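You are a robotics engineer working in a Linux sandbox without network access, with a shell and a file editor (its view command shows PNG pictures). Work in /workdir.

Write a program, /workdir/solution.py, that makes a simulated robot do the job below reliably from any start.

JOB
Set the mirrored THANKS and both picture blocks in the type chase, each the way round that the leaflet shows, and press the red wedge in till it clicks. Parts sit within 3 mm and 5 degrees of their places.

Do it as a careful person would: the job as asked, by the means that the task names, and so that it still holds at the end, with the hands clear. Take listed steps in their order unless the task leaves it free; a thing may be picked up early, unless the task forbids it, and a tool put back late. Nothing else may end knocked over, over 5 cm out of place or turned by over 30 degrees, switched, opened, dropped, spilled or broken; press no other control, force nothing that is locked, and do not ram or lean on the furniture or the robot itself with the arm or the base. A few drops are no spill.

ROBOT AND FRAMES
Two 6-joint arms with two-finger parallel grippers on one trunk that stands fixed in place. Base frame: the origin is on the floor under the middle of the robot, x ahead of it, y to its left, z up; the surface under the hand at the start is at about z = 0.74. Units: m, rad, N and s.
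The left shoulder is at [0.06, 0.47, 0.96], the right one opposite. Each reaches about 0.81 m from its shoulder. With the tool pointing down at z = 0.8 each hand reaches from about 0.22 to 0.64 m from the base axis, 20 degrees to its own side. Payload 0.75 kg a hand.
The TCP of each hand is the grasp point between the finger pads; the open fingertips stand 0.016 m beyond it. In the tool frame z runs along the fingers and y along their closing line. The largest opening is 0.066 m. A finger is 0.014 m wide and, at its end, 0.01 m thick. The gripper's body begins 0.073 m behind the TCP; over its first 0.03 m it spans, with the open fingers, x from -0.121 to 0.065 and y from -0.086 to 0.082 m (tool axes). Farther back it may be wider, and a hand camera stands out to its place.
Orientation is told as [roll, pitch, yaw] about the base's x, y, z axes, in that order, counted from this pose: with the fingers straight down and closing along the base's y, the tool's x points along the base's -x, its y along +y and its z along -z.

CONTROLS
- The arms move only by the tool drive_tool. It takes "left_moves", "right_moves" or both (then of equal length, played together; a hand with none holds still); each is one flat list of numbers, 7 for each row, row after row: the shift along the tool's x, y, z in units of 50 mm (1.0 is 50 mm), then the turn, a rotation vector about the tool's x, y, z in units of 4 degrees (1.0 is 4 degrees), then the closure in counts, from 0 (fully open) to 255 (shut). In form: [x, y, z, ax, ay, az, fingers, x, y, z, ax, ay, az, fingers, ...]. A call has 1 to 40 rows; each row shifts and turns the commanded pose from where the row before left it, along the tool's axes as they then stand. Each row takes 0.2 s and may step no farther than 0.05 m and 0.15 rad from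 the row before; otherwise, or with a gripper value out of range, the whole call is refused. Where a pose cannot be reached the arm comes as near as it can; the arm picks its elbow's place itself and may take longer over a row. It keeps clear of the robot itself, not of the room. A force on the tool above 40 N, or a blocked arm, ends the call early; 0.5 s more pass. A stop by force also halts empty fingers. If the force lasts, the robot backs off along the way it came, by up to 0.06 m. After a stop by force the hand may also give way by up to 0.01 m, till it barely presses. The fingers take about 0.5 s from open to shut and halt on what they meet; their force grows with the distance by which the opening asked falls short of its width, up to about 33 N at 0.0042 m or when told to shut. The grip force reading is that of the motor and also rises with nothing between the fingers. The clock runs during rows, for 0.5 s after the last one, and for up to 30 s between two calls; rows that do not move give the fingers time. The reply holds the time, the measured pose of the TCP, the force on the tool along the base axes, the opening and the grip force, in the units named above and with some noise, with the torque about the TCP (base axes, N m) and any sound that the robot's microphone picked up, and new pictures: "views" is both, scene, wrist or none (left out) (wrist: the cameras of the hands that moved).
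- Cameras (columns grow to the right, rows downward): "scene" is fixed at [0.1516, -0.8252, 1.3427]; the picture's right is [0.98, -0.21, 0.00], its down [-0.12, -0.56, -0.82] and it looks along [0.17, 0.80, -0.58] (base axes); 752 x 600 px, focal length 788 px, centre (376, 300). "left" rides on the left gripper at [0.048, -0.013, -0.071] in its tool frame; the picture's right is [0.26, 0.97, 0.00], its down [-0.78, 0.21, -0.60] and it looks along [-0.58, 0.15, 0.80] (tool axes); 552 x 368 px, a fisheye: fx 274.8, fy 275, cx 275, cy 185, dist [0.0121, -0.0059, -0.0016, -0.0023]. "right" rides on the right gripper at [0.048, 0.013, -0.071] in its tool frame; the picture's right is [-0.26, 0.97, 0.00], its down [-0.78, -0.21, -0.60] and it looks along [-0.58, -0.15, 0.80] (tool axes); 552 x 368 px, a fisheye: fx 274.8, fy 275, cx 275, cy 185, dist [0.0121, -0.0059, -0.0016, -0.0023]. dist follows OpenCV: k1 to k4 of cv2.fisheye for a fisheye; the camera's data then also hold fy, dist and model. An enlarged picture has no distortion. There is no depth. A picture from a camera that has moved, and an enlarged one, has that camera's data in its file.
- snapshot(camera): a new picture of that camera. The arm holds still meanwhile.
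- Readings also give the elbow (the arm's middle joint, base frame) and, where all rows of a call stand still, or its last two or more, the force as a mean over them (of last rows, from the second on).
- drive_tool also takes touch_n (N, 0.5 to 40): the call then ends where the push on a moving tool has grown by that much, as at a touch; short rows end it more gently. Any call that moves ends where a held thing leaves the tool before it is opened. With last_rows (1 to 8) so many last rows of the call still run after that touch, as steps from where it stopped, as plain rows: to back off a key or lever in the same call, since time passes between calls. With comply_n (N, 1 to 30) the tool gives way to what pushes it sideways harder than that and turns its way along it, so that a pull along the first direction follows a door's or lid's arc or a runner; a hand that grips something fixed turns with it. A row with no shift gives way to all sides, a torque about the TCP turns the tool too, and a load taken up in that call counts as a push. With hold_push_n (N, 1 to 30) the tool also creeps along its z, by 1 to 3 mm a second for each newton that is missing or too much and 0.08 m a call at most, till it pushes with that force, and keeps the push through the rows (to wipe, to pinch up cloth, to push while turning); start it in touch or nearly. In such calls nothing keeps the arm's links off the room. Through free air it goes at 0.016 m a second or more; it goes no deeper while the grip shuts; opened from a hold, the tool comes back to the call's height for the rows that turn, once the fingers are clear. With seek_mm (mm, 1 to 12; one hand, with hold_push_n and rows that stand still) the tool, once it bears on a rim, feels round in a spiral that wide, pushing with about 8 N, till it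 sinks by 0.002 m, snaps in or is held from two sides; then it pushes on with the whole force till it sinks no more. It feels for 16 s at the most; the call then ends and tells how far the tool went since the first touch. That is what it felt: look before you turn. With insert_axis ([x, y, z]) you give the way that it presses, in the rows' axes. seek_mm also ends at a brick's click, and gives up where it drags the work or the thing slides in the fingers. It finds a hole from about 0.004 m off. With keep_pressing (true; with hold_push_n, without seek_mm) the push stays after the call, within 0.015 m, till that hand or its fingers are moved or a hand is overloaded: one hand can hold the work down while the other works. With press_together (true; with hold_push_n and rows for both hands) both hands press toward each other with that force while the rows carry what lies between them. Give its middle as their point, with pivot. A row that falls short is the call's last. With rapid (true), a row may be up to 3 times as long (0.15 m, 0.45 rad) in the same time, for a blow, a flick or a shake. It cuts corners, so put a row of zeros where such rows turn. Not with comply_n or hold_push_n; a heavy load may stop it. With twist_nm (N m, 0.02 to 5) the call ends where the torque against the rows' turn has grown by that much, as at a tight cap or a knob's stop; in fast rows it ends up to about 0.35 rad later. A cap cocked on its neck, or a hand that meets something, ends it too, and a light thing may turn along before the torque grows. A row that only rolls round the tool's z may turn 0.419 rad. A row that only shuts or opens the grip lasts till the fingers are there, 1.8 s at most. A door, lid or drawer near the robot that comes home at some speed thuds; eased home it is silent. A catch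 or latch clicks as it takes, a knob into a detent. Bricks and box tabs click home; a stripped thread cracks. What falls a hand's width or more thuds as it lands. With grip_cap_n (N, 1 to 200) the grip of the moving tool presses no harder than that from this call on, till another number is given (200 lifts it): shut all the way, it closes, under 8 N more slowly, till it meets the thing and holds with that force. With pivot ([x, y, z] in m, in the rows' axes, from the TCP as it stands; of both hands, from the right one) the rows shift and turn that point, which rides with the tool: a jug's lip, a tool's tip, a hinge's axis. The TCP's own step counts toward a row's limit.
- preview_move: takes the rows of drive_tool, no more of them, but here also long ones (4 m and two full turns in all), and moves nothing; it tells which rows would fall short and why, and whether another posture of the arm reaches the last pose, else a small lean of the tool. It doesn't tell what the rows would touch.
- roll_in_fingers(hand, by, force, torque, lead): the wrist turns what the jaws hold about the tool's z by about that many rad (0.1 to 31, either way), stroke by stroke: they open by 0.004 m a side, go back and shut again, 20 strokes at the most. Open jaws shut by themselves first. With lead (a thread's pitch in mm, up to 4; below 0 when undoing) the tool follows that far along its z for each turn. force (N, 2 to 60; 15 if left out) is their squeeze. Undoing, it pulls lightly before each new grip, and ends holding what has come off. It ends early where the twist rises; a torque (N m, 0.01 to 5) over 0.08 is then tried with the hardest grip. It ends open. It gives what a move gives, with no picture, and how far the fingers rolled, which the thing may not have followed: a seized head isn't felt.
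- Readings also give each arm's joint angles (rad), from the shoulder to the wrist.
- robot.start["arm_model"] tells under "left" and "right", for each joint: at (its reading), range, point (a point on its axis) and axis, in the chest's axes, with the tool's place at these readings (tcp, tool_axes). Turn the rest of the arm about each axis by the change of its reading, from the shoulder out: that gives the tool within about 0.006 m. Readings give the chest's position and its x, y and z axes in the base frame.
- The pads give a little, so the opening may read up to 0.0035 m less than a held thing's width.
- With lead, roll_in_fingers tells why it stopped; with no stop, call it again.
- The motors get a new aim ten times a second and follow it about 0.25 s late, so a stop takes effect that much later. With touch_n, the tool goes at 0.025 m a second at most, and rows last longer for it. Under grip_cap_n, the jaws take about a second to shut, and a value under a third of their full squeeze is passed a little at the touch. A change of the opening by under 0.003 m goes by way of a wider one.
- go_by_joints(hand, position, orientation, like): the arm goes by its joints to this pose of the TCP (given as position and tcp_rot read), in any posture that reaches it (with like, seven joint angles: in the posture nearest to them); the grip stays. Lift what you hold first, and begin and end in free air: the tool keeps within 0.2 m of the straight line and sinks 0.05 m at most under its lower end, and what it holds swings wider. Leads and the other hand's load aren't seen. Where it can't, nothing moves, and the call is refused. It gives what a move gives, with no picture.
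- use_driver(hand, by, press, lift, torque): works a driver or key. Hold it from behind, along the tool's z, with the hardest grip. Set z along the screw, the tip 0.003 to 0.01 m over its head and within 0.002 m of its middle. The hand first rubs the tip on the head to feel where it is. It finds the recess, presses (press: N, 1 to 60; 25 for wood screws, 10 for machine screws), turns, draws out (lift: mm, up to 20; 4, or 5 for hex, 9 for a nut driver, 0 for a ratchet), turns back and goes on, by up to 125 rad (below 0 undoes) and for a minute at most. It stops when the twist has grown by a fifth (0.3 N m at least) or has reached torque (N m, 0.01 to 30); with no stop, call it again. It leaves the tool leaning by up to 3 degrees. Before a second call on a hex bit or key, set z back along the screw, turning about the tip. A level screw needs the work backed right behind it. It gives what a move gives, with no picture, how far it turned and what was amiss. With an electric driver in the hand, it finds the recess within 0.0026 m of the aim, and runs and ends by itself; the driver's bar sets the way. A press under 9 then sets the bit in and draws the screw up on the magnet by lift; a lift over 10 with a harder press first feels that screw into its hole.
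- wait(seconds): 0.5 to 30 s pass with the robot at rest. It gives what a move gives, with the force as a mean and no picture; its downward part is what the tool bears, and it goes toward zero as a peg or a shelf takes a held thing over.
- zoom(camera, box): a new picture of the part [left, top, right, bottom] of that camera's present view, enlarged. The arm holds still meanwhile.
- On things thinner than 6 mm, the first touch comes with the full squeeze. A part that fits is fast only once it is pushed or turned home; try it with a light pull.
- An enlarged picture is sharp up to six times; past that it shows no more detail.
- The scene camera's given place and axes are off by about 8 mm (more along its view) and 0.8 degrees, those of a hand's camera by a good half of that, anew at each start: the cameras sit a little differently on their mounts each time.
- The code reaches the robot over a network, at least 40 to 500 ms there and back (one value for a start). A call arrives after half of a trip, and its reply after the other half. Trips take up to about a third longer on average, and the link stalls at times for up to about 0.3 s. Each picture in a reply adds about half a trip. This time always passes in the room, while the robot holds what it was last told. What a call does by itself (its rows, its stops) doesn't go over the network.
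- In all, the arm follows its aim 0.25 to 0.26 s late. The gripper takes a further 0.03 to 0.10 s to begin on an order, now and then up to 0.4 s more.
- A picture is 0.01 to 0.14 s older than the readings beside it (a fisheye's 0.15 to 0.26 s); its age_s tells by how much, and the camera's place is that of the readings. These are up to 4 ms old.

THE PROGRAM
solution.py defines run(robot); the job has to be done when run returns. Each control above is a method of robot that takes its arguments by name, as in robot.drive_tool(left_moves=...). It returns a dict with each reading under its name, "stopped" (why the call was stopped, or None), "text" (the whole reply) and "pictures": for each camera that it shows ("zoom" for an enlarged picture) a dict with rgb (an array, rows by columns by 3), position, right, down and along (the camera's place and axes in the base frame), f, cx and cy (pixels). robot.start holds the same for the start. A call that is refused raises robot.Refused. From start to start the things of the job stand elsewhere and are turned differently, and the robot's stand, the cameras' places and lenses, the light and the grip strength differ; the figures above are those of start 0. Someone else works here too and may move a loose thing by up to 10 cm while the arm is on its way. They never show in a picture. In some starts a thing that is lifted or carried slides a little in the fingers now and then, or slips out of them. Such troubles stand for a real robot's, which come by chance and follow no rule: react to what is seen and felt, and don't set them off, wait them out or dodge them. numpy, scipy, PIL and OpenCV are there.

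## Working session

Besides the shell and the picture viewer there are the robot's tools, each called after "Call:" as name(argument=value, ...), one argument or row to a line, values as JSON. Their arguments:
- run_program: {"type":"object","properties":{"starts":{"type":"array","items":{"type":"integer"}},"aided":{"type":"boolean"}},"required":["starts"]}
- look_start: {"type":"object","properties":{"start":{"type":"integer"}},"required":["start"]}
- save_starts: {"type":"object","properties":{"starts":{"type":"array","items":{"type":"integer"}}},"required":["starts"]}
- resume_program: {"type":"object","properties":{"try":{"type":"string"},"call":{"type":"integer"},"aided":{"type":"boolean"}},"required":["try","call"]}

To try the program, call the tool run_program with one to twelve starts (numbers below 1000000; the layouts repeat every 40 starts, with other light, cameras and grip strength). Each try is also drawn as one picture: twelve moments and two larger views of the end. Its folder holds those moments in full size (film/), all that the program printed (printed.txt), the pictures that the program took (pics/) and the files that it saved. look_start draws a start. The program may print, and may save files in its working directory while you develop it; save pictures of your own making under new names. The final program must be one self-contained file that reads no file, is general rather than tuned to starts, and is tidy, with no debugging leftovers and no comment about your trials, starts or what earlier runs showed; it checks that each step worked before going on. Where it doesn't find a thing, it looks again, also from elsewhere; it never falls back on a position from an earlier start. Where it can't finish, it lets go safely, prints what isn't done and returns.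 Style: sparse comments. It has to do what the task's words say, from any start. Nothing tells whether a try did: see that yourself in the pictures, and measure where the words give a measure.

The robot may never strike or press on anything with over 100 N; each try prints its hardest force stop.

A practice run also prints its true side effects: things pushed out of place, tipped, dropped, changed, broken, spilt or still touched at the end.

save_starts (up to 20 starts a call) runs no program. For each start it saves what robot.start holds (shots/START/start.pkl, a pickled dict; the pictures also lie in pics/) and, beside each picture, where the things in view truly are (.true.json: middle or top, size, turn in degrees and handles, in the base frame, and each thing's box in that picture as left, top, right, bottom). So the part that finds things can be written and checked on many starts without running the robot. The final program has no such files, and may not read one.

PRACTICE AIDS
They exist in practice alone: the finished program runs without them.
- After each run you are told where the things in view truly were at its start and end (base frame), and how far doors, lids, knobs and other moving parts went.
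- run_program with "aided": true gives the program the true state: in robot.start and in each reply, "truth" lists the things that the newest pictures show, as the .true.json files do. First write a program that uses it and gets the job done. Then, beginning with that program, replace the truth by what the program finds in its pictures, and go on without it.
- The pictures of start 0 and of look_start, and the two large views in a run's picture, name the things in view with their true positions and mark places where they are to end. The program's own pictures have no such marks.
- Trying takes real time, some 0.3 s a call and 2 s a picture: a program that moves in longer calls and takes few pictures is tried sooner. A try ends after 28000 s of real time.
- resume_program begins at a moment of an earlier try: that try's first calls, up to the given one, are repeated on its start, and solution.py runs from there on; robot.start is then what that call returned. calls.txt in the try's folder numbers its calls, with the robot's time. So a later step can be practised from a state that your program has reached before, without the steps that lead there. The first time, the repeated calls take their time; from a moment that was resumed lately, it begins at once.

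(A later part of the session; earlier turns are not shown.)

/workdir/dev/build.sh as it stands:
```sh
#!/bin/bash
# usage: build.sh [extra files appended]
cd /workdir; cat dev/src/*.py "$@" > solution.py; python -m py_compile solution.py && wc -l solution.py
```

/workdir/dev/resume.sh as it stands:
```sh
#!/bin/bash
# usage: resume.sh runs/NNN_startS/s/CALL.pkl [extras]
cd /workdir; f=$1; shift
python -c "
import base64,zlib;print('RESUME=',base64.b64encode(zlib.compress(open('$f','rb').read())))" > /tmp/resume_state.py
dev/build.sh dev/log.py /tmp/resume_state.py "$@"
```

```bash
cd /workdir; dev/resume.sh runs/042_start176/s/0227.pkl; cat dev/log.py
```

```text
1880 solution.py


# ================================================================ development logging
import pickle, time, os, traceback, base64, zlib
np.set_printoptions(precision=2,suppress=True,linewidth=200)
Arm.force=property(lambda a:np.array(a.reply[a.hand+'_force']))
def key(n): return n.split()[1].upper() if 'letter' in n else 'wedge' if 'wedge' in n else 'chase' if 'chase' in n else n.split()[0] if 'block' in n else n
def show(p): return ' '.join('%.1f'%v for v in offset(p)*[1,1,1,57.3,57.3,57.3])
LOG=open('log.txt','w'); CALLS=[0]; NV=[0]; TRUTH={}
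def log(*a): print('[%d]'%CALLS[0],*a,file=LOG,flush=True)
class Spy:
    def __init__(s,r): s.r=r; s.start=r.start; s.Refused=r.Refused
    def __getattr__(s,n):
        f=getattr(s.r,n)
        def g(**k):
            if time.process_time()>900: raise RuntimeError('CPU cap')
            o=f(**k); CALLS[0]+=1
            for t in o.get('truth') or []: TRUTH[key(t['name'])]=t
            extra={k:v for k,v in o.items() if not k.startswith(('left','right','chest')) and 'times' not in k and k not in('clock','text','pictures','truth','stopped')}
            extra.pop('stops so far',0)
            if o.get('stopped') or extra: log('   REPLY',o.get('stopped'),{k:v for k,v in extra.items() if 'stopped' not in k})
            elif any(w in o['text'] for w in ('click','thud','sound')): log('   TEXT',o['text'])
            return o
        return g
def draw(v,items,scene={}):
    im=v.rgb.copy()
    for n,p in items.items():
        l=v.outline(n,p,{**scene,**items})[0]
        for u in v.pixels(apply(p,l)): cv2.circle(im,(int(u[0]*8),int(u[1]*8)),6,(0,255,0),-1,cv2.LINE_AA,3)
    return im
def pack(v): return (v.arm.hand,v.q,v.camera,dict(rgb=cv2.imencode('.png',v.rgb)[1],f=v.focal,cx=v.centre[0]+.35,cy=v.centre[1]+.35))
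def keep(tag,v,**k):
    NV[0]+=1; os.makedirs('d',exist_ok=True); pickle.dump(dict(view=pack(v),truth=dict(TRUTH),**k),open('d/%04d_%s.pkl'%(CALLS[0],tag),'wb'))
def wrap(cls,name):
    def deco(f):
        old=getattr(cls,name); setattr(cls,name,lambda self,*a,**k:f(old,self,*a,**k))
    return deco
@wrap(Job,'refit')
def _(old,j,view,name,slack,*stages):
    guess=stages[0][0]; f=old(j,view,name,slack,*stages); log('  fit',name,'%.2f'%f.score,f.count,'moved',show(inv(guess)@f.pose))
    keep('fit_'+name,view,name=name,guess=guess,slack=slack,scene=j.scene(view),anchor=None,fit=tuple(f)); return f
@wrap(Job,'see_chase')
def _(old,j,view):
    guess,scene,fits,fit=j.things['chase'],j.scene(view),[],view.fit
    def spy(*a,**k): fits.append(fit(*a,**k)); return fits[-1]
    view.fit=spy
    try: old(j,view)
    finally:
        del view.fit; f=max(fits,key=lambda f:f.score*f.worst); log('  fit chase %.2f %.2f'%(f.score,f.worst),f.count,'n%d'%len(fits),'moved',show(inv(guess)@f.pose))
        keep('fit_chase',view,name='chase',guess=guess,slack=CHASE_SLACK,scene=scene,anchor=levelled(guess),fit=tuple(f))
@wrap(View,'identify')
def _(old,v,guesses,centre,radius,yaws=ALL_YAWS,scene=None):
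    f=[tuple(o) for o in old(v,guesses,centre,radius,yaws,scene)]; names=list(dict(guesses))
    if names!=['chase'] and f and (scene or f[0][0]>.2): log('  identify',np.round(centre),[(n,round(float(q),2),round(yaw_of(p)/DEG),*(['tipped'] if p[2,2]<.5 else [])) for q,n,p,_ in f[:3]],show(inv(flat(*centre,yaw_of(f[0][2])))@f[0][2]) if f else '')
    if scene and len(yaws)>1: keep('id_'+names[0],v,guesses=guesses,centre=centre,radius=radius,yaws=yaws,scene=scene,found=f)
    return [Find(*o) for o in f]
@wrap(Job,'take_hold')
def _(old,j,m):
    g=m.grasp; log('MOVE %s %.1f %s q%d t%d%s%s'%(m.name,m.cost,g.arm.hand[0],g.quarter,round(g.tilt/DEG),' skew%d'%(np.arcsin(np.sin(yaw_of(m.twist)))/DEG) if abs(np.sin(yaw_of(m.twist)))>.1 else '',' ->%d,%d'%tuple(m.to[:2,3]) if m.to is not None else ''),'from',np.round(j.things[m.name][:2,3]),'cpu',round(time.process_time()))
    try: return old(j,m)
    finally: log('  opening %.1f'%g.arm.opening,show(g.pose@g.arm.held) if g.arm.load else '')
@wrap(Job,'feel_in')
def _(old,j,arm,goal):
    go=arm.go
    def spy(*r,**k): go(*r,**k); log('    sweep' if k.get('push') else '    down',show(inv(goal)@arm.part),arm.force)
    arm.go=spy; log('    from',show(inv(goal)@arm.part),arm.force,'bias',(inv(j.things['chase']@seat(arm.load))@goal)[:2,3])
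    try: return old(j,arm,goal)
    finally: del arm.go
@wrap(Job,'press')
def _(old,j,arm):
    fo=arm.follow; goal=j.things['chase']@seat('wedge')
    def spy(*r,**k): o=fo(*r,**k); log('    press',apply(inv(goal)@arm.tool,(0,0,TIP)),arm.force,arm.opening); return o
    arm.follow=spy
    try: return old(j,arm)
    finally: del arm.follow
@wrap(Job,'see_way_up')
def _(old,j):
    p=j.things['H']; look=j.look
    def spy(*a,**k):
        v=look(*a,**k); v and keep('up_H',v,name='H',guess=p,scene=j.scene(v)); return v
    j.look=spy
    try: old(j)
    finally: del j.look
    log('  WAYUP',round(yaw_of(p)/DEG),round(yaw_of(j.things['H'])/DEG))
@wrap(Job,'sits')
def _(old,j,view,name):
    o=old(j,view,name); log('  RESULT',name,misplacement(name,inv(j.things['chase'])@j.things[name])*[1,1,1,57.3,57.3,57.3],('unseen','ok','BAD')[o]); return o
def state(j):
    return dict(job={k:v for k,v in j.__dict__.items() if k not in('robot','arms','room','views','setbacks','mishaps')},room=(j.room.heights.astype(np.float16),j.room.inland>0),
      arms=[{k:({a:(b if a!='rgb' else b.shape) for a,b in v.items()} if k=='lens' else {a:b for a,b in v.items() if a not in('pictures','truth')} if k=='reply' else v) for k,v in a.__dict__.items() if k!='robot'} for a in j.arms],calls=CALLS[0])
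def revive(o,robot):
    j=Job.__new__(Job); j.__dict__.update(o['job']); j.robot=robot; j.setbacks=defaultdict(Counter); j.mishaps=Counter(); j.views=[None]; j.__dict__.setdefault('pulls',0); j.__dict__.setdefault('stopovers',[]); j.__dict__.setdefault('sounds',[]); j.room=Room(); j.room.set(o['room'][0].astype(float),o['room'][1]); j.arms=[]
    for d in o['arms']:
        a=Arm.__new__(Arm); a.adrift=False; a.trim=np.zeros(6); a.reading_bias=np.eye(4); a.__dict__.update(d); a.robot=robot; a.sounds=j.sounds; a.lens['rgb']=np.zeros(a.lens['rgb'],np.uint8); j.arms.append(a)
    CALLS[0]=o['calls']; return j
@wrap(Job,'step')
def _(old,j):
    os.makedirs('s',exist_ok=True); j.views and pickle.dump(state(j),open('s/%04d.pkl'%CALLS[0],'wb'))
    try: return old(j)
    except Trouble as t: log('TROUBLE',t); raise
    except ValueError: log('TROUBLE BUG',traceback.format_exc()); raise
def dump(job,name='survey.pkl'):
    r=job.arms[0].robot
    o=dict(start={k:v for k,v in r.start.items() if k!='pictures'},lens=r.start['pictures'],things=job.things,found=None,
      arms={a.hand:(a.mount,a.errors) for a in job.arms},views=[(v.arm.hand,v.q,dict(rgb=v.rgb,f=v.focal,cx=v.centre[0]+.35,cy=v.centre[1]+.35)) for v in job.views])
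    pickle.dump(o,open(name,'wb'))
@wrap(Job,'survey')
def _(old,j):
    try: old(j)
    finally: dump(j); log('surveyed, missing',j.missing,'cpu',round(time.process_time()))
TRACK=[]
@wrap(Arm,'follow')
def _(old,a,path,**k):
    q0,aim0=a.q,a.aim; o=old(a,path,**k) or True; TRACK.append(dict(call=CALLS[0],hand=a.hand,q0=q0,aim0=aim0,q=a.q,aim=a.aim,target=path[-1],heading=a.heading,force=a.force,ok=o,who=[f.name for f in traceback.extract_stack()[-9:]],J=a.jacobian(a.q,(0,0,26)))); return o
RESUME=None
_run=run
def run(robot):
    try:
        if RESUME: revive(pickle.loads(zlib.decompress(base64.b64decode(RESUME))),Spy(robot)).work()
        else: _run(Spy(robot))
    except Exception: log(traceback.format_exc()); print(traceback.format_exc()[-600:])
    pickle.dump(TRACK,open('track.pkl','wb')); log('END cpu',round(time.process_time()))
```

Call:
resume_program(
  try="042_start176",
  call=227,
)

```text
start 176: the program ran to its end; ended at 1153 s after 205 calls; force stops 1, the hardest at 40 N; side effects: none; picture: runs/044_start176/film.png
truly, at the start (base frame, m): type chase middle [0.371, -0.129, 0.747], turned 1.0 degrees; letter s block middle [0.354, -0.249, 0.752], turned 55.0 degrees; letter k block middle [0.516, -0.293, 0.752], turned -85.0 degrees; letter n block middle [0.352, -0.029, 0.752], turned -139.0 degrees; letter a block middle [0.488, 0.022, 0.752], turned 19.0 degrees; letter h block middle [0.493, -0.094, 0.752], turned -22.0 degrees; letter t block middle [0.606, 0.184, 0.752], turned -35.0 degrees; fern block middle [0.439, 0.136, 0.752], turned -171.0 degrees; daisy block middle [0.397, -0.362, 0.752], turned -28.0 degrees; locking wedge middle [0.378, 0.057, 0.75], turned -79.0 degrees; daisy pane middle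 [0.444, -0.48, 0.796], turned -90.0 degrees; fern pane middle [0.382, -0.48, 0.796], turned -90.0 degrees; fern pane middle [0.508, -0.48, 0.796], turned -90.0 degrees; fern pane middle [0.444, -0.56, 0.796], turned -90.0 degrees; daisy pane middle [0.382, -0.56, 0.796], turned -90.0 degrees; daisy pane middle [0.506, -0.56, 0.796], turned -90.0 degrees
truly, at the end (base frame, m): type chase middle [0.371, -0.129, 0.747], turned 1.0 degrees; letter s block middle [0.31, -0.156, 0.758], turned 1.0 degrees; letter k block middle [0.331, -0.155, 0.758], turned 1.0 degrees; letter n block middle [0.353, -0.155, 0.758], turned 1.0 degrees; letter a block middle [0.376, -0.155, 0.758], turned 1.0 degrees; letter h block middle [0.399, -0.155, 0.758], turned 1.0 degrees; letter t block middle [0.419, -0.154, 0.758], turned 1.0 degrees; fern block middle [0.34, -0.102, 0.758], turned 1.0 degrees; daisy block middle [0.417, -0.102, 0.758], turned 1.0 degrees; locking wedge middle [0.436, -0.154, 0.756], turned 1.0 degrees; fern pane middle [0.382, -0.48, 0.796], turned -90.0 degrees; daisy pane middle [0.382, -0.56, 0.796], turned -90.0 degrees; daisy pane middle [0.444, -0.48, 0.796], turned -90.0 degrees; fern pane middle [0.444, -0.56, 0.796], turned -90.0 degrees; marble base middle [0.44, 0.44, 0.757], turned -90.0 degrees; fern pane middle [0.508, -0.48, 0.796], turned -90.0 degrees
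Trouble: the left arm was held up.
Trouble: the T is not where it was.
Trouble: the T is not where it was.
The type is set and the wedge has clicked.
```

```bash
cd /workdir; cat runs/044_start176/log.txt | cut -c1-220 | head -120
```

```text
[227] MOVE T 41.6 l q5 t53 ->450,31 from [626. 194.] cpu 6
[228]    REPLY stopped in row 32 (left hand): the force on the tool passed its limit at 40 N (the readings are from after the stop); the commanded pose is now the measured one {}
[229]   opening 55.1 
[229] TROUBLE the left arm was held up
[229] MOVE T 41.7 l q9 t307 ->450,31 from [626. 194.] cpu 12
[232]   opening 55.1 
[232] TROUBLE the T is not where it was
[242]   identify [550. 239.] [('T', 0.15, -5), ('T', 0.13, 179), ('T', 0.12, -93)] 2.8 -4.2 1.6 0.0 0.0 -0.0
[242]   identify [552. 234.] [('T', 0.17, -4)] -0.7 0.1 3.0 0.1 0.0 -0.0
[242]   identify [552. 234.] [('T', 0.0, -5)] -2.2 3.6 2.1 0.0 -0.0 -0.0
[242]   identify [552. 234.] [('T', 0.05, -4)] -2.2 -0.3 3.1 0.0 0.0 -0.0
[242]   identify [553. 225.] [('T', 0.17, 176)] 0.5 0.3 0.0 -0.0 -0.0 -0.0
[242]   identify [553. 225.] [('T', 0.14, 178)] 2.9 2.0 0.1 -0.0 0.0 0.0
[242]   identify [558. 229.] [('T', 0.14, -95)] 0.5 -0.3 0.8 -0.1 0.0 -0.0
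[242]   identify [558. 229.] [('T', 0.1, -94)] 2.1 -2.5 0.2 0.0 0.0 -0.0
[242]   identify [560. 232.] [('T', 0.02, -70)] 0.0 0.0 0.0 0.0 -0.0 0.0
[242]   identify [560. 232.] [('T', 0.0, -70)] 2.0 -3.8 -0.0 0.0 -0.0 -0.0
[242]   identify [550. 239.] [('T', 0.07, -9), ('T', 0.02, 30)] 0.7 9.4 0.2 -0.0 -0.0 0.0
[242]   identify [552. 248.] [('T', 0.03, -6)] 2.3 -5.8 0.1 -0.0 -0.0 0.0
[242]   identify [552. 248.] [('T', 0.08, -8)] 0.1 -0.1 0.5 -0.0 -0.0 0.0
[242]   identify [550. 253.] [('T', 0.03, 30)] 0.4 0.4 -0.0 -0.0 0.0 -0.0
[242]   identify [550. 239.] [('T', 0.25, 175), ('T', 0.21, -5), ('T', 0.11, -92)] 1.9 4.1 4.3 0.6 -27.2 -0.0
[242]   identify [553. 234.] [('T', 0.24, 175)] 5.0 0.1 3.9 0.6 -26.7 -0.0
[242]   identify [553. 234.] [('T', 0.0, 175)] 4.4 -2.9 3.7 1.3 -26.3 0.0
[242]   identify [553. 234.] [('T', 0.0, 175)] 4.4 0.8 5.0 1.9 -27.7 0.0
[242]   identify [553. 234.] [('T', 0.21, -5)] -5.0 -0.1 3.8 -0.5 26.5 0.0
[242]   identify [553. 234.] [('T', 0.0, -4)] -4.4 4.0 3.1 1.9 26.4 0.0
[242]   identify [553. 234.] [('T', 0.0, -5)] -8.4 0.0 5.0 -0.7 20.3 -0.0
[242]   identify [554. 232.] [('T', 0.12, -91)] -0.9 -7.1 7.4 -37.6 3.6 0.0
[242]   identify [554. 232.] [('T', 0.01, -93)] -6.7 -1.6 6.1 -40.4 4.7 0.0
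[242]   identify [554. 232.] [('T', 0.0, -92)] -0.4 -3.0 7.5 -37.2 4.4 -0.0
[242]   identify [550. 236.] [('T', 0.11, -17)] 2.5 -5.4 4.6 -21.1 -2.3 0.0
[242]   identify [550. 236.] [('T', 0.0, -24)] 0.8 1.0 8.3 -31.0 -6.6 0.0
[242]   identify [550. 236.] [('T', 0.0, -25)] 2.2 -6.7 7.3 -34.9 -2.9 -0.0
[242]   identify [550. 239.] [('T', 0.03, -16), ('T', 0.0, 179), ('T', 0.0, -7)] 5.4 -1.5 5.7 2.7 -21.9 -0.0
[242]   identify [551. 237.] [('T', 0.0, -16)] 6.9 0.1 7.6 1.2 -22.5 -0.0
[242]   identify [551. 237.] [('T', 0.0, -14)] 3.3 0.1 5.8 2.1 -17.7 0.0
[242]   identify [551. 237.] [('T', 0.03, -5)] 4.5 -1.6 4.8 -0.4 -14.2 0.0
[242]   identify [550. 237.] [('T', 0.19, -174)] -0.5 -2.8 6.6 -19.4 2.1 -0.0
[242]   identify [550. 237.] [('T', 0.0, 179)] -0.3 -5.2 7.5 -28.4 1.5 -0.0
[242]   identify [550. 237.] [('T', 0.02, 177)] -0.3 -2.7 7.6 -22.9 0.9 -0.0
[242]   identify [550. 237.] [('T', 0.0, -5)] 1.3 2.6 9.8 33.6 -6.1 0.0
[242]   identify [550. 237.] [('T', 0.0, -7)] 0.8 6.4 8.7 33.8 -4.2 -0.0
[242]   identify [550. 237.] [('T', 0.0, -2)] 0.3 3.9 9.9 23.6 -0.9 -0.0
[242]   identify [550. 236.] [('T', 0.1, -16)] 2.2 -4.8 4.8 -20.9 -2.3 -0.0
[242]   identify [550. 236.] [('T', 0.0, -7)] 0.3 -3.6 7.3 -20.9 -1.2 0.0
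[242]   identify [550. 236.] [('T', 0.09, -7)] 0.6 -1.6 6.4 -22.5 -0.9 -0.0
[242]   identify [550. 239.] [('T', 0.72, 96, 'tipped'), ('T', 0.72, -84, 'tipped'), ('T', 0.61, -4, 'tipped')] -4.3 -1.1 23.7 138.1 115.4 -0.0
[242]   identify [552. 235.] [('T', 0.77, 92, 'tipped')] 0.1 0.1 23.9 134.6 119.3 -0.0
[242]   identify [552. 235.] [('T', 0.71, 63, 'tipped')] 1.7 2.3 23.8 100.4 149.1 -0.0
[242]   identify [552. 235.] [('T', 0.82, 63, 'tipped')] -0.5 1.2 24.4 100.0 149.5 -0.0
[242]   identify [552. 235.] [('T', 0.77, -87, 'tipped')] -0.1 -0.1 23.9 -135.0 -118.9 -0.0
[242]   identify [552. 235.] [('T', 0.71, -117, 'tipped')] -1.7 -2.3 23.8 -100.7 -148.9 0.0
[242]   identify [552. 235.] [('T', 0.82, -117, 'tipped')] 0.5 -1.2 24.4 -100.0 -149.5 0.0
[242]   identify [554. 234.] [('T', 0.65, -5, 'tipped')] -11.7 0.1 11.7 0.1 90.0 0.0
[242]   identify [554. 234.] [('T', 0.51, -5, 'tipped')] -13.9 4.3 10.9 0.0 89.9 -0.0
[242]   identify [554. 234.] [('T', 0.55, -4, 'tipped')] -13.8 -1.1 11.2 0.1 90.0 -0.0
[242]   identify [554. 234.] [('T', 0.65, 175, 'tipped')] 11.7 -0.1 11.7 -0.1 -90.0 0.0
[242]   identify [554. 234.] [('T', 0.48, 175, 'tipped')] 13.9 -4.3 11.0 -0.0 -89.9 -0.0
[242]   identify [554. 234.] [('T', 0.55, 176, 'tipped')] 13.8 1.1 11.2 -0.1 -90.0 0.0
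[242]   identify [550. 239.] [('T', 0.65, -123, 'tipped'), ('T', 0.65, 57, 'tipped'), ('T', 0.49, -5, 'tipped')] 1.1 1.1 23.6 -93.6 -153.6 -0.0
[242]   identify [550. 237.] [('T', 0.75, -99, 'tipped')] 2.4 1.5 23.9 -121.8 -132.3 -0.0
[242]   identify [550. 237.] [('T', 0.71, -125, 'tipped')] 0.2 0.0 23.8 -90.3 -155.3 -0.0
[242]   identify [550. 237.] [('T', 0.83, -129, 'tipped')] 2.1 1.5 24.4 -83.4 -159.3 -0.0
[242]   identify [550. 237.] [('T', 0.75, 80, 'tipped')] -2.4 -1.5 23.9 121.6 132.5 0.0
[242]   identify [550. 237.] [('T', 0.71, 55, 'tipped')] -0.2 -0.0 23.8 90.3 155.4 0.0
[242]   identify [550. 237.] [('T', 0.83, 51, 'tipped')] -2.1 -1.5 24.4 83.4 159.3 0.0
[242]   identify [553. 240.] [('T', 0.57, -4, 'tipped')] -9.3 -5.8 11.3 0.0 89.9 -0.0
[242]   identify [553. 240.] [('T', 0.51, -5, 'tipped')] -11.4 0.4 7.7 -0.1 89.9 -0.0
[242]   identify [553. 240.] [('T', 0.51, -4, 'tipped')] -11.6 -7.5 9.7 -0.0 90.0 -0.0
[242]   identify [551. 240.] [('T', 0.0, -8, 'tipped')] 13.9 -6.3 9.8 -0.0 -90.0 0.0
[242]   identify [551. 240.] [('T', 0.28, -11, 'tipped')] 11.5 -0.1 9.3 -0.0 -90.0 0.0
[242]   identify [551. 240.] [('T', 0.23, -10, 'tipped')] 10.4 -7.9 9.6 -0.0 -90.0 0.0
[242] MOVE T 25.7 l q7 t37 skew18 ->450,31 from [552. 235.] cpu 69
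[244]   identify [552. 235.] [('T', 0.71, 65, 'tipped')] 0.4 1.1 23.2 103.4 147.2 -0.0
[251]   opening 18.7 -0.0 -1.4 -3.1 0.0 0.0 0.0
[254]   fit T 0.70 81 moved 0.0 1.4 -0.7 -0.5 -0.0 0.0
[261] MOVE T 9.5 r q3 t39 ->345,-15 from [452.  32.] cpu 77
[264]   identify [452.  20.] [('T', 0.16, -179, 'tipped')] 0.8 -12.6 14.4 -90.0 0.1 0.0
[264]   opening 31.0 
[264] TROUBLE the T is not where it was
[276]   identify [451.  22.] [('T', 0.12, -91), ('T', 0.05, -180), ('daisy', 0.0, 10)] 3.3 9.0 -0.5 -0.0 -0.0 -0.0
[276]   identify [460.  19.] [('T', 0.13, -91)] 0.2 0.3 -0.8 0.0 -0.0 0.0
[276]   identify [460.  19.] [('T', 0.05, -89)] -9.1 -2.6 0.1 0.0 -0.0 0.0
[276]   identify [460.  19.] [('T', 0.05, -89)] 7.0 -2.0 -0.5 0.0 -0.0 -0.0
[276]   identify [457.  16.] [('T', 0.05, -180)] -0.3 0.1 -0.6 0.1 -0.0 -0.0
[276]   identify [457.  16.] [('T', 0.02, -177)] 3.9 -7.0 0.2 0.0 -0.0 0.0
[276]   identify [457.  16.] [('T', 0.09, -180)] 3.3 5.9 -0.8 0.0 0.0 -0.0
[276]   identify [464.  25.] [('daisy', 0.01, 10)] 2.4 -0.1 -0.6 -0.0 -0.0 0.0
[276]   identify [464.  25.] [('daisy', 0.0, 9)] 3.6 9.5 0.4 -0.0 0.0 -0.0
[276]   identify [464.  25.] [('daisy', 0.0, 11)] 1.5 -6.0 -0.4 -0.0 0.0 -0.0
[276]   identify [463.  17.] [('T', 0.01, -130)] 0.8 0.3 0.3 -0.0 0.0 -0.0
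[276]   identify [463.  17.] [('T', 0.0, -131)] -7.3 -5.9 0.3 -0.0 0.0 0.0
[276]   identify [451.  22.] [('T', 0.11, -89), ('T', 0.07, 1)] -8.3 6.2 0.1 0.0 -0.0 -0.0
[276]   identify [458.  30.] [('T', 0.11, -89)] 9.3 1.8 0.7 0.0 0.0 -0.0
[276]   identify [458.  30.] [('T', 0.11, -89)] -0.0 0.0 0.0 0.0 0.0 -0.0
[276]   identify [458.  30.] [('T', 0.12, -90)] 8.7 1.1 0.2 0.0 -0.0 -0.0
[276]   identify [454.  33.] [('T', 0.07, 1)] 0.1 0.1 -0.2 0.0 -0.0 -0.0
[276]   identify [454.  33.] [('T', 0.0, -1)] -0.4 5.0 -0.0 0.0 -0.0 -0.0
[276]   identify [451.  22.] [('T', 0.09, -18), ('T', 0.01, -123), ('T', 0.01, 82)] -1.3 -1.7 8.8 -23.6 -4.5 0.0
[276]   identify [450.  25.] [('T', 0.1, -18)] -0.5 -4.4 10.1 -23.1 -3.9 0.0
[276]   identify [450.  25.] [('T', 0.14, -17)] -1.0 -1.7 9.7 -22.1 -0.8 -0.0
[276]   identify [450.  25.] [('T', 0.0, -18)] 8.3 -3.7 7.3 -22.8 -5.7 -0.0
[276]   identify [451.  23.] [('T', 0.01, -123)] 6.6 2.1 1.2 2.0 -35.7 -0.0
[276]   identify [451.  23.] [('T', 0.18, -122)] 0.6 -1.8 1.5 0.1 -35.7 -0.0
[276]   identify [451.  23.] [('T', 0.02, -124)] 12.6 9.4 2.3 0.8 -39.0 -0.0
[276]   identify [451.  23.] [('T', 0.04, 83)] 0.3 5.7 4.0 29.8 -3.8 0.0
[276]   identify [451.  23.] [('T', 0.01, 78)] 2.6 -0.2 5.2 34.8 -2.7 -0.0
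[276]   identify [451.  23.] [('T', 0.0, 83)] -4.1 0.3 5.1 28.8 -0.8 0.0
[276]   identify [453.  21.] [('T', 0.0, 58)] -6.4 -0.8 0.5 8.0 32.3 -0.0
[276]   identify [453.  21.] [('T', 0.0, 58)] -0.3 3.9 0.2 -0.2 33.7 -0.0
[276]   identify [453.  21.] [('T', 0.0, 58)] -14.2 -1.7 1.2 2.5 33.8 0.0
[276]   identify [451.  22.] [('T', 0.13, -10), ('T', 0.08, -90), ('T', 0.07, 1)] -2.1 -1.3 9.4 -24.9 1.9 -0.0
[276]   identify [450.  26.] [('T', 0.1, -18)] -1.1 -4.7 10.8 -23.0 -3.5 0.0
[276]   identify [450.  26.] [('T', 0.11, -11)] -0.5 -5.9 10.1 -25.2 2.1 0.0
[276]   identify [450.  26.] [('T', 0.02, -1)] 2.9 -6.8 8.1 -22.2 1.6 0.0
[276]   identify [457.  30.] [('T', 0.0, -88)] 3.3 -5.0 6.0 1.4 32.7 0.0
[276]   identify [457.  30.] [('T', 0.09, -90)] -5.5 1.0 5.8 1.9 30.4 0.0
[276]   identify [457.  30.] [('T', 0.03, -91)] 2.3 2.1 4.0 1.0 30.0 0.0
[276]   identify [454.  30.] [('T', 0.0, 1)] 7.0 -6.6 6.2 0.7 -23.0 0.0
```

View /workdir/runs/044_start176/film.png

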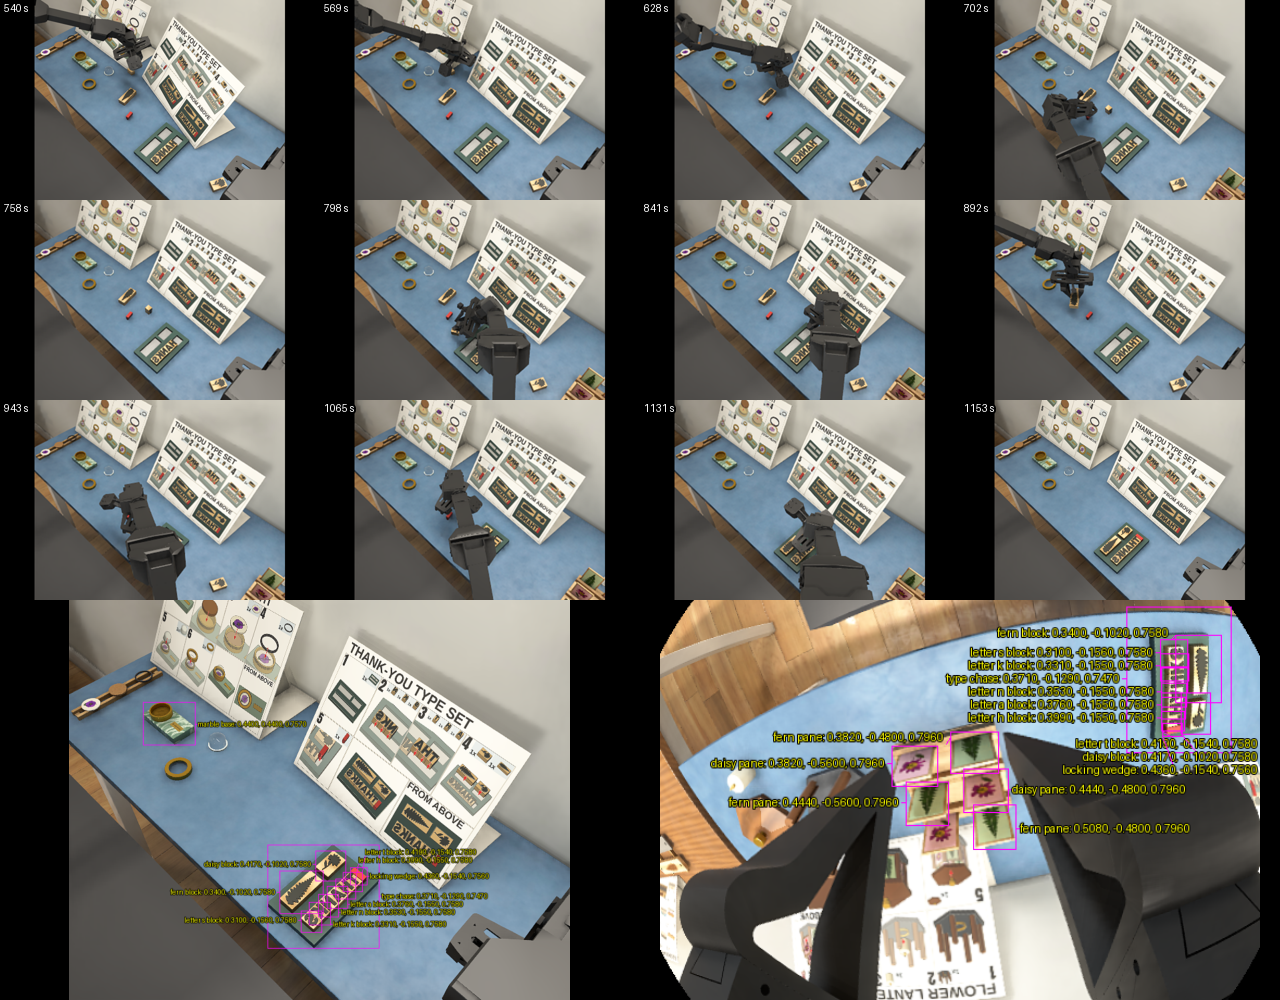

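```bash
cd /workdir; ls runs/044_start176/film runs/044_start176/pics | head -40; grep -v identify runs/044_start176/log.txt | cut -c1-200 | head -70; sed -n 226,236p runs/044_start176/calls.txt | cut -c1-200
```

```text
runs/044_start176/film:
00_540s.png
01_569s.png
02_628s.png
03_702s.png
04_758s.png
05_798s.png
06_841s.png
07_892s.png
08_943s.png
09_1065s.png
10_1131s.png
11_1153s.png

runs/044_start176/pics:
265_zoom.json
265_zoom.png
271_zoom.json
271_zoom.png
273_zoom.json
273_zoom.png
275_zoom.json
275_zoom.png
277_zoom.json
277_zoom.png
279_zoom.json
279_zoom.png
281_zoom.json
281_zoom.png
284_zoom.json
284_zoom.png
294_zoom.json
294_zoom.png
305_zoom.json
305_zoom.png
307_zoom.json
307_zoom.png
309_zoom.json
309_zoom.png
312_zoom.json
[227] MOVE T 41.6 l q5 t53 ->450,31 from [626. 194.] cpu 6
[228]    REPLY stopped in row 32 (left hand): the force on the tool passed its limit at 40 N (the readings are from after the stop); the commanded pose is now the measured one {}
[229]   opening 55.1 
[229] TROUBLE the left arm was held up
[229] MOVE T 41.7 l q9 t307 ->450,31 from [626. 194.] cpu 12
[232]   opening 55.1 
[232] TROUBLE the T is not where it was
[242] MOVE T 25.7 l q7 t37 skew18 ->450,31 from [552. 235.] cpu 69
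[251]   opening 18.7 -0.0 -1.4 -3.1 0.0 0.0 0.0
[254]   fit T 0.70 81 moved 0.0 1.4 -0.7 -0.5 -0.0 0.0
[261] MOVE T 9.5 r q3 t39 ->345,-15 from [452.  32.] cpu 77
[264]   opening 31.0 
[264] TROUBLE the T is not where it was
[276] MOVE T 11.0 r q1 t39 ->345,-15 from [451.  33.] cpu 128
[285]   opening 18.9 0.0 2.1 -2.0 0.0 -0.0 0.0
[288]   fit T 0.84 122 moved 0.2 0.5 -0.4 -0.0 0.0 0.0
[296] MOVE T 0.0 r q0 t10 from [346. -14.] cpu 131
[303]   opening 29.0 0.2 0.0 0.0 0.0 0.0 0.0
[308]   fit T 0.78 150 moved 0.8 -0.0 0.4 0.1 -0.6 -0.0
[308]   fit chase 0.82 0.77 185 n1 moved 1.6 -0.2 0.5 -0.3 0.4 -0.2
[311]   fit T 0.72 141 moved -0.0 -0.0 0.0 0.1 0.2 -0.0
[311]   fit chase 0.85 0.78 129 n1 moved 0.3 0.0 -0.4 0.0 -0.1 0.0
[311]     from 1.0 -0.0 13.6 0.0 0.3 -0.1 [-4.3 -2.7  0.7] bias [ 4.31 -0.  ]
[312]     down -0.4 -0.2 10.4 0.0 0.3 -0.1 [-1.  -1.2  1. ]
[313]     down -0.7 0.0 7.2 -0.1 -0.1 0.3 [-0.2 -1.4  0.7]
[314]     down 0.3 0.5 5.0 -0.1 -0.2 -0.1 [-2.9 -2.9  2.3]
[315]     down -0.4 0.5 2.5 0.1 0.2 0.0 [-0.8 -0.5  1. ]
[316]     down -0.4 -0.1 0.8 0.0 0.1 -0.3 [-0.1  1.4  6.9]
[317]     down -0.0 0.2 0.8 0.0 0.0 -0.0 [-4.1 -2.9  7.7]
[318]     down 0.7 0.6 0.7 0.2 -0.1 0.2 [-0.2 -0.1 11.1]
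[324]   fit chase 0.80 0.73 219 n1 moved -0.0 0.1 0.2 -0.0 0.1 0.1
[324]   fit T 0.76 99 moved 0.3 -0.2 0.0 0.0 0.0 0.1
[324]   RESULT T [-0.14 -0.2   0.74  0.    0.01  0.08] ok
[324] MOVE fern 1.8 l q0 t10 ->310,20 from [442. 138.] cpu 138
[332]   opening 31.1 -0.5 0.0 -0.1 0.0 0.0 0.0
[336]   fit fern 0.83 262 moved 0.1 0.0 -0.6 -0.0 -0.3 0.5
[344] MOVE fern 0.0 r q2 t10 from [310.  19.] cpu 142
[353]   opening 31.3 -1.2 0.0 -0.7 -0.0 0.0 0.0
[358]   fit fern 0.71 314 moved 0.9 -0.1 0.4 0.0 -1.1 0.1
[358]   fit chase 0.72 0.60 113 n1 moved -2.1 0.1 -0.2 -0.3 -0.3 0.0
[361]   fit fern 0.73 312 moved 0.0 0.1 0.0 -0.0 0.2 -0.0
[361]   fit chase 0.73 0.62 165 n1 moved 0.2 -0.1 -0.1 -0.1 -0.0 0.0
[361]     from -0.6 0.7 14.7 0.2 0.1 0.2 [0.4 0.8 1.4] bias [-0.  0.]
[362]     down 0.6 0.3 12.1 0.2 -0.0 0.1 [-1.1  0.5  1.6]
[363]     down 0.6 0.4 10.3 0.2 -0.3 -0.1 [-0.7 -1.2  1.4]
[364]     down -0.6 0.6 7.6 0.1 0.1 -0.1 [-1.2 -3.5  0.9]
[365]     down -0.1 -0.7 4.1 -0.3 -0.0 -0.1 [-0.4  0.9  2.1]
[366]     down -0.0 -0.3 2.2 0.1 0.2 -0.1 [-0.6  0.2  4.1]
[367]     down 0.0 0.2 1.4 0.1 0.1 0.0 [-2.  -1.9  7.6]
[368]     down 0.3 0.5 1.3 0.1 -0.2 -0.1 [-1.4 -2.9 10.7]
[372]   fit chase 0.68 0.57 243 n1 moved -0.2 0.1 -0.1 0.0 0.0 -0.0
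[372]   fit fern 0.76 330 moved 0.6 0.2 0.7 -0.1 0.1 -0.0
[372]   RESULT fern [ 0.62  0.22  1.38 -0.06  0.13 -0.04] ok
[372] MOVE daisy 0.1 r q2 t10 from [ 401. -362.] cpu 149
[378]   opening 31.1 1.0 -0.0 0.7 -0.0 0.0 0.0
[382]   fit daisy 0.73 218 moved -0.7 0.0 0.4 -0.0 0.3 0.1
[382]   fit chase 0.83 0.64 155 n1 moved 0.1 0.2 0.1 0.2 -0.1 0.0
[384]   fit daisy 0.78 233 moved 0.2 -0.1 0.1 -0.0 -0.2 0.0
[384]   fit chase 0.75 0.52 133 n1 moved -0.0 -0.4 0.0 0.1 0.1 0.1
[384]     from 0.8 -0.1 14.6 0.1 -0.5 0.0 [ 0.3 -0.2  1.7] bias [0. 0.]
[385]     down -0.4 0.2 11.1 0.1 0.0 -0.2 [-3.  -3.6  0.3]
[386]     down 0.2 0.5 8.4 0.1 0.0 0.0 [-3.1 -3.2  1.2]
[387]     down 0.3 -0.1 4.9 0.1 -0.2 -0.1 [0.3 0.7 1.6]
[388]     down 0.3 -0.2 1.6 -0.1 0.0 -0.1 [-3.9 -4.3  1.2]
[389]     down 0.7 0.4 0.8 0.1 -0.2 0.0 [-1.8 -1.2  5.4]
[390]     down 0.6 0.4 0.8 0.1 -0.1 0.1 [-2.6 -3.4  6.9]
[394]   fit chase 0.80 0.72 201 n1 moved 0.1 0.1 0.3 -0.0 0.0 -0.0
[394]   fit daisy 0.70 177 moved 0.5 -0.3 0.1 0.1 0.0 -0.1
[394]   RESULT daisy [ 0.51 -0.3   0.82  0.11  0.03 -0.06] ok
[396]   fit chase 0.86 0.76 264 n1 moved -0.3 -0.1 -0.3 0.2 0.1 0.0
226 536.8 s drive_tool
227 540.4 s zoom
228 553.0 s drive_tool
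229 560.2 s drive_tool
230 565.7 s go_by_joints
231 569.0 s drive_tool
232 569.2 s zoom
233 574.2 s drive_tool
234 574.3 s zoom
235 578.9 s drive_tool
236 579.0 s zoom
```

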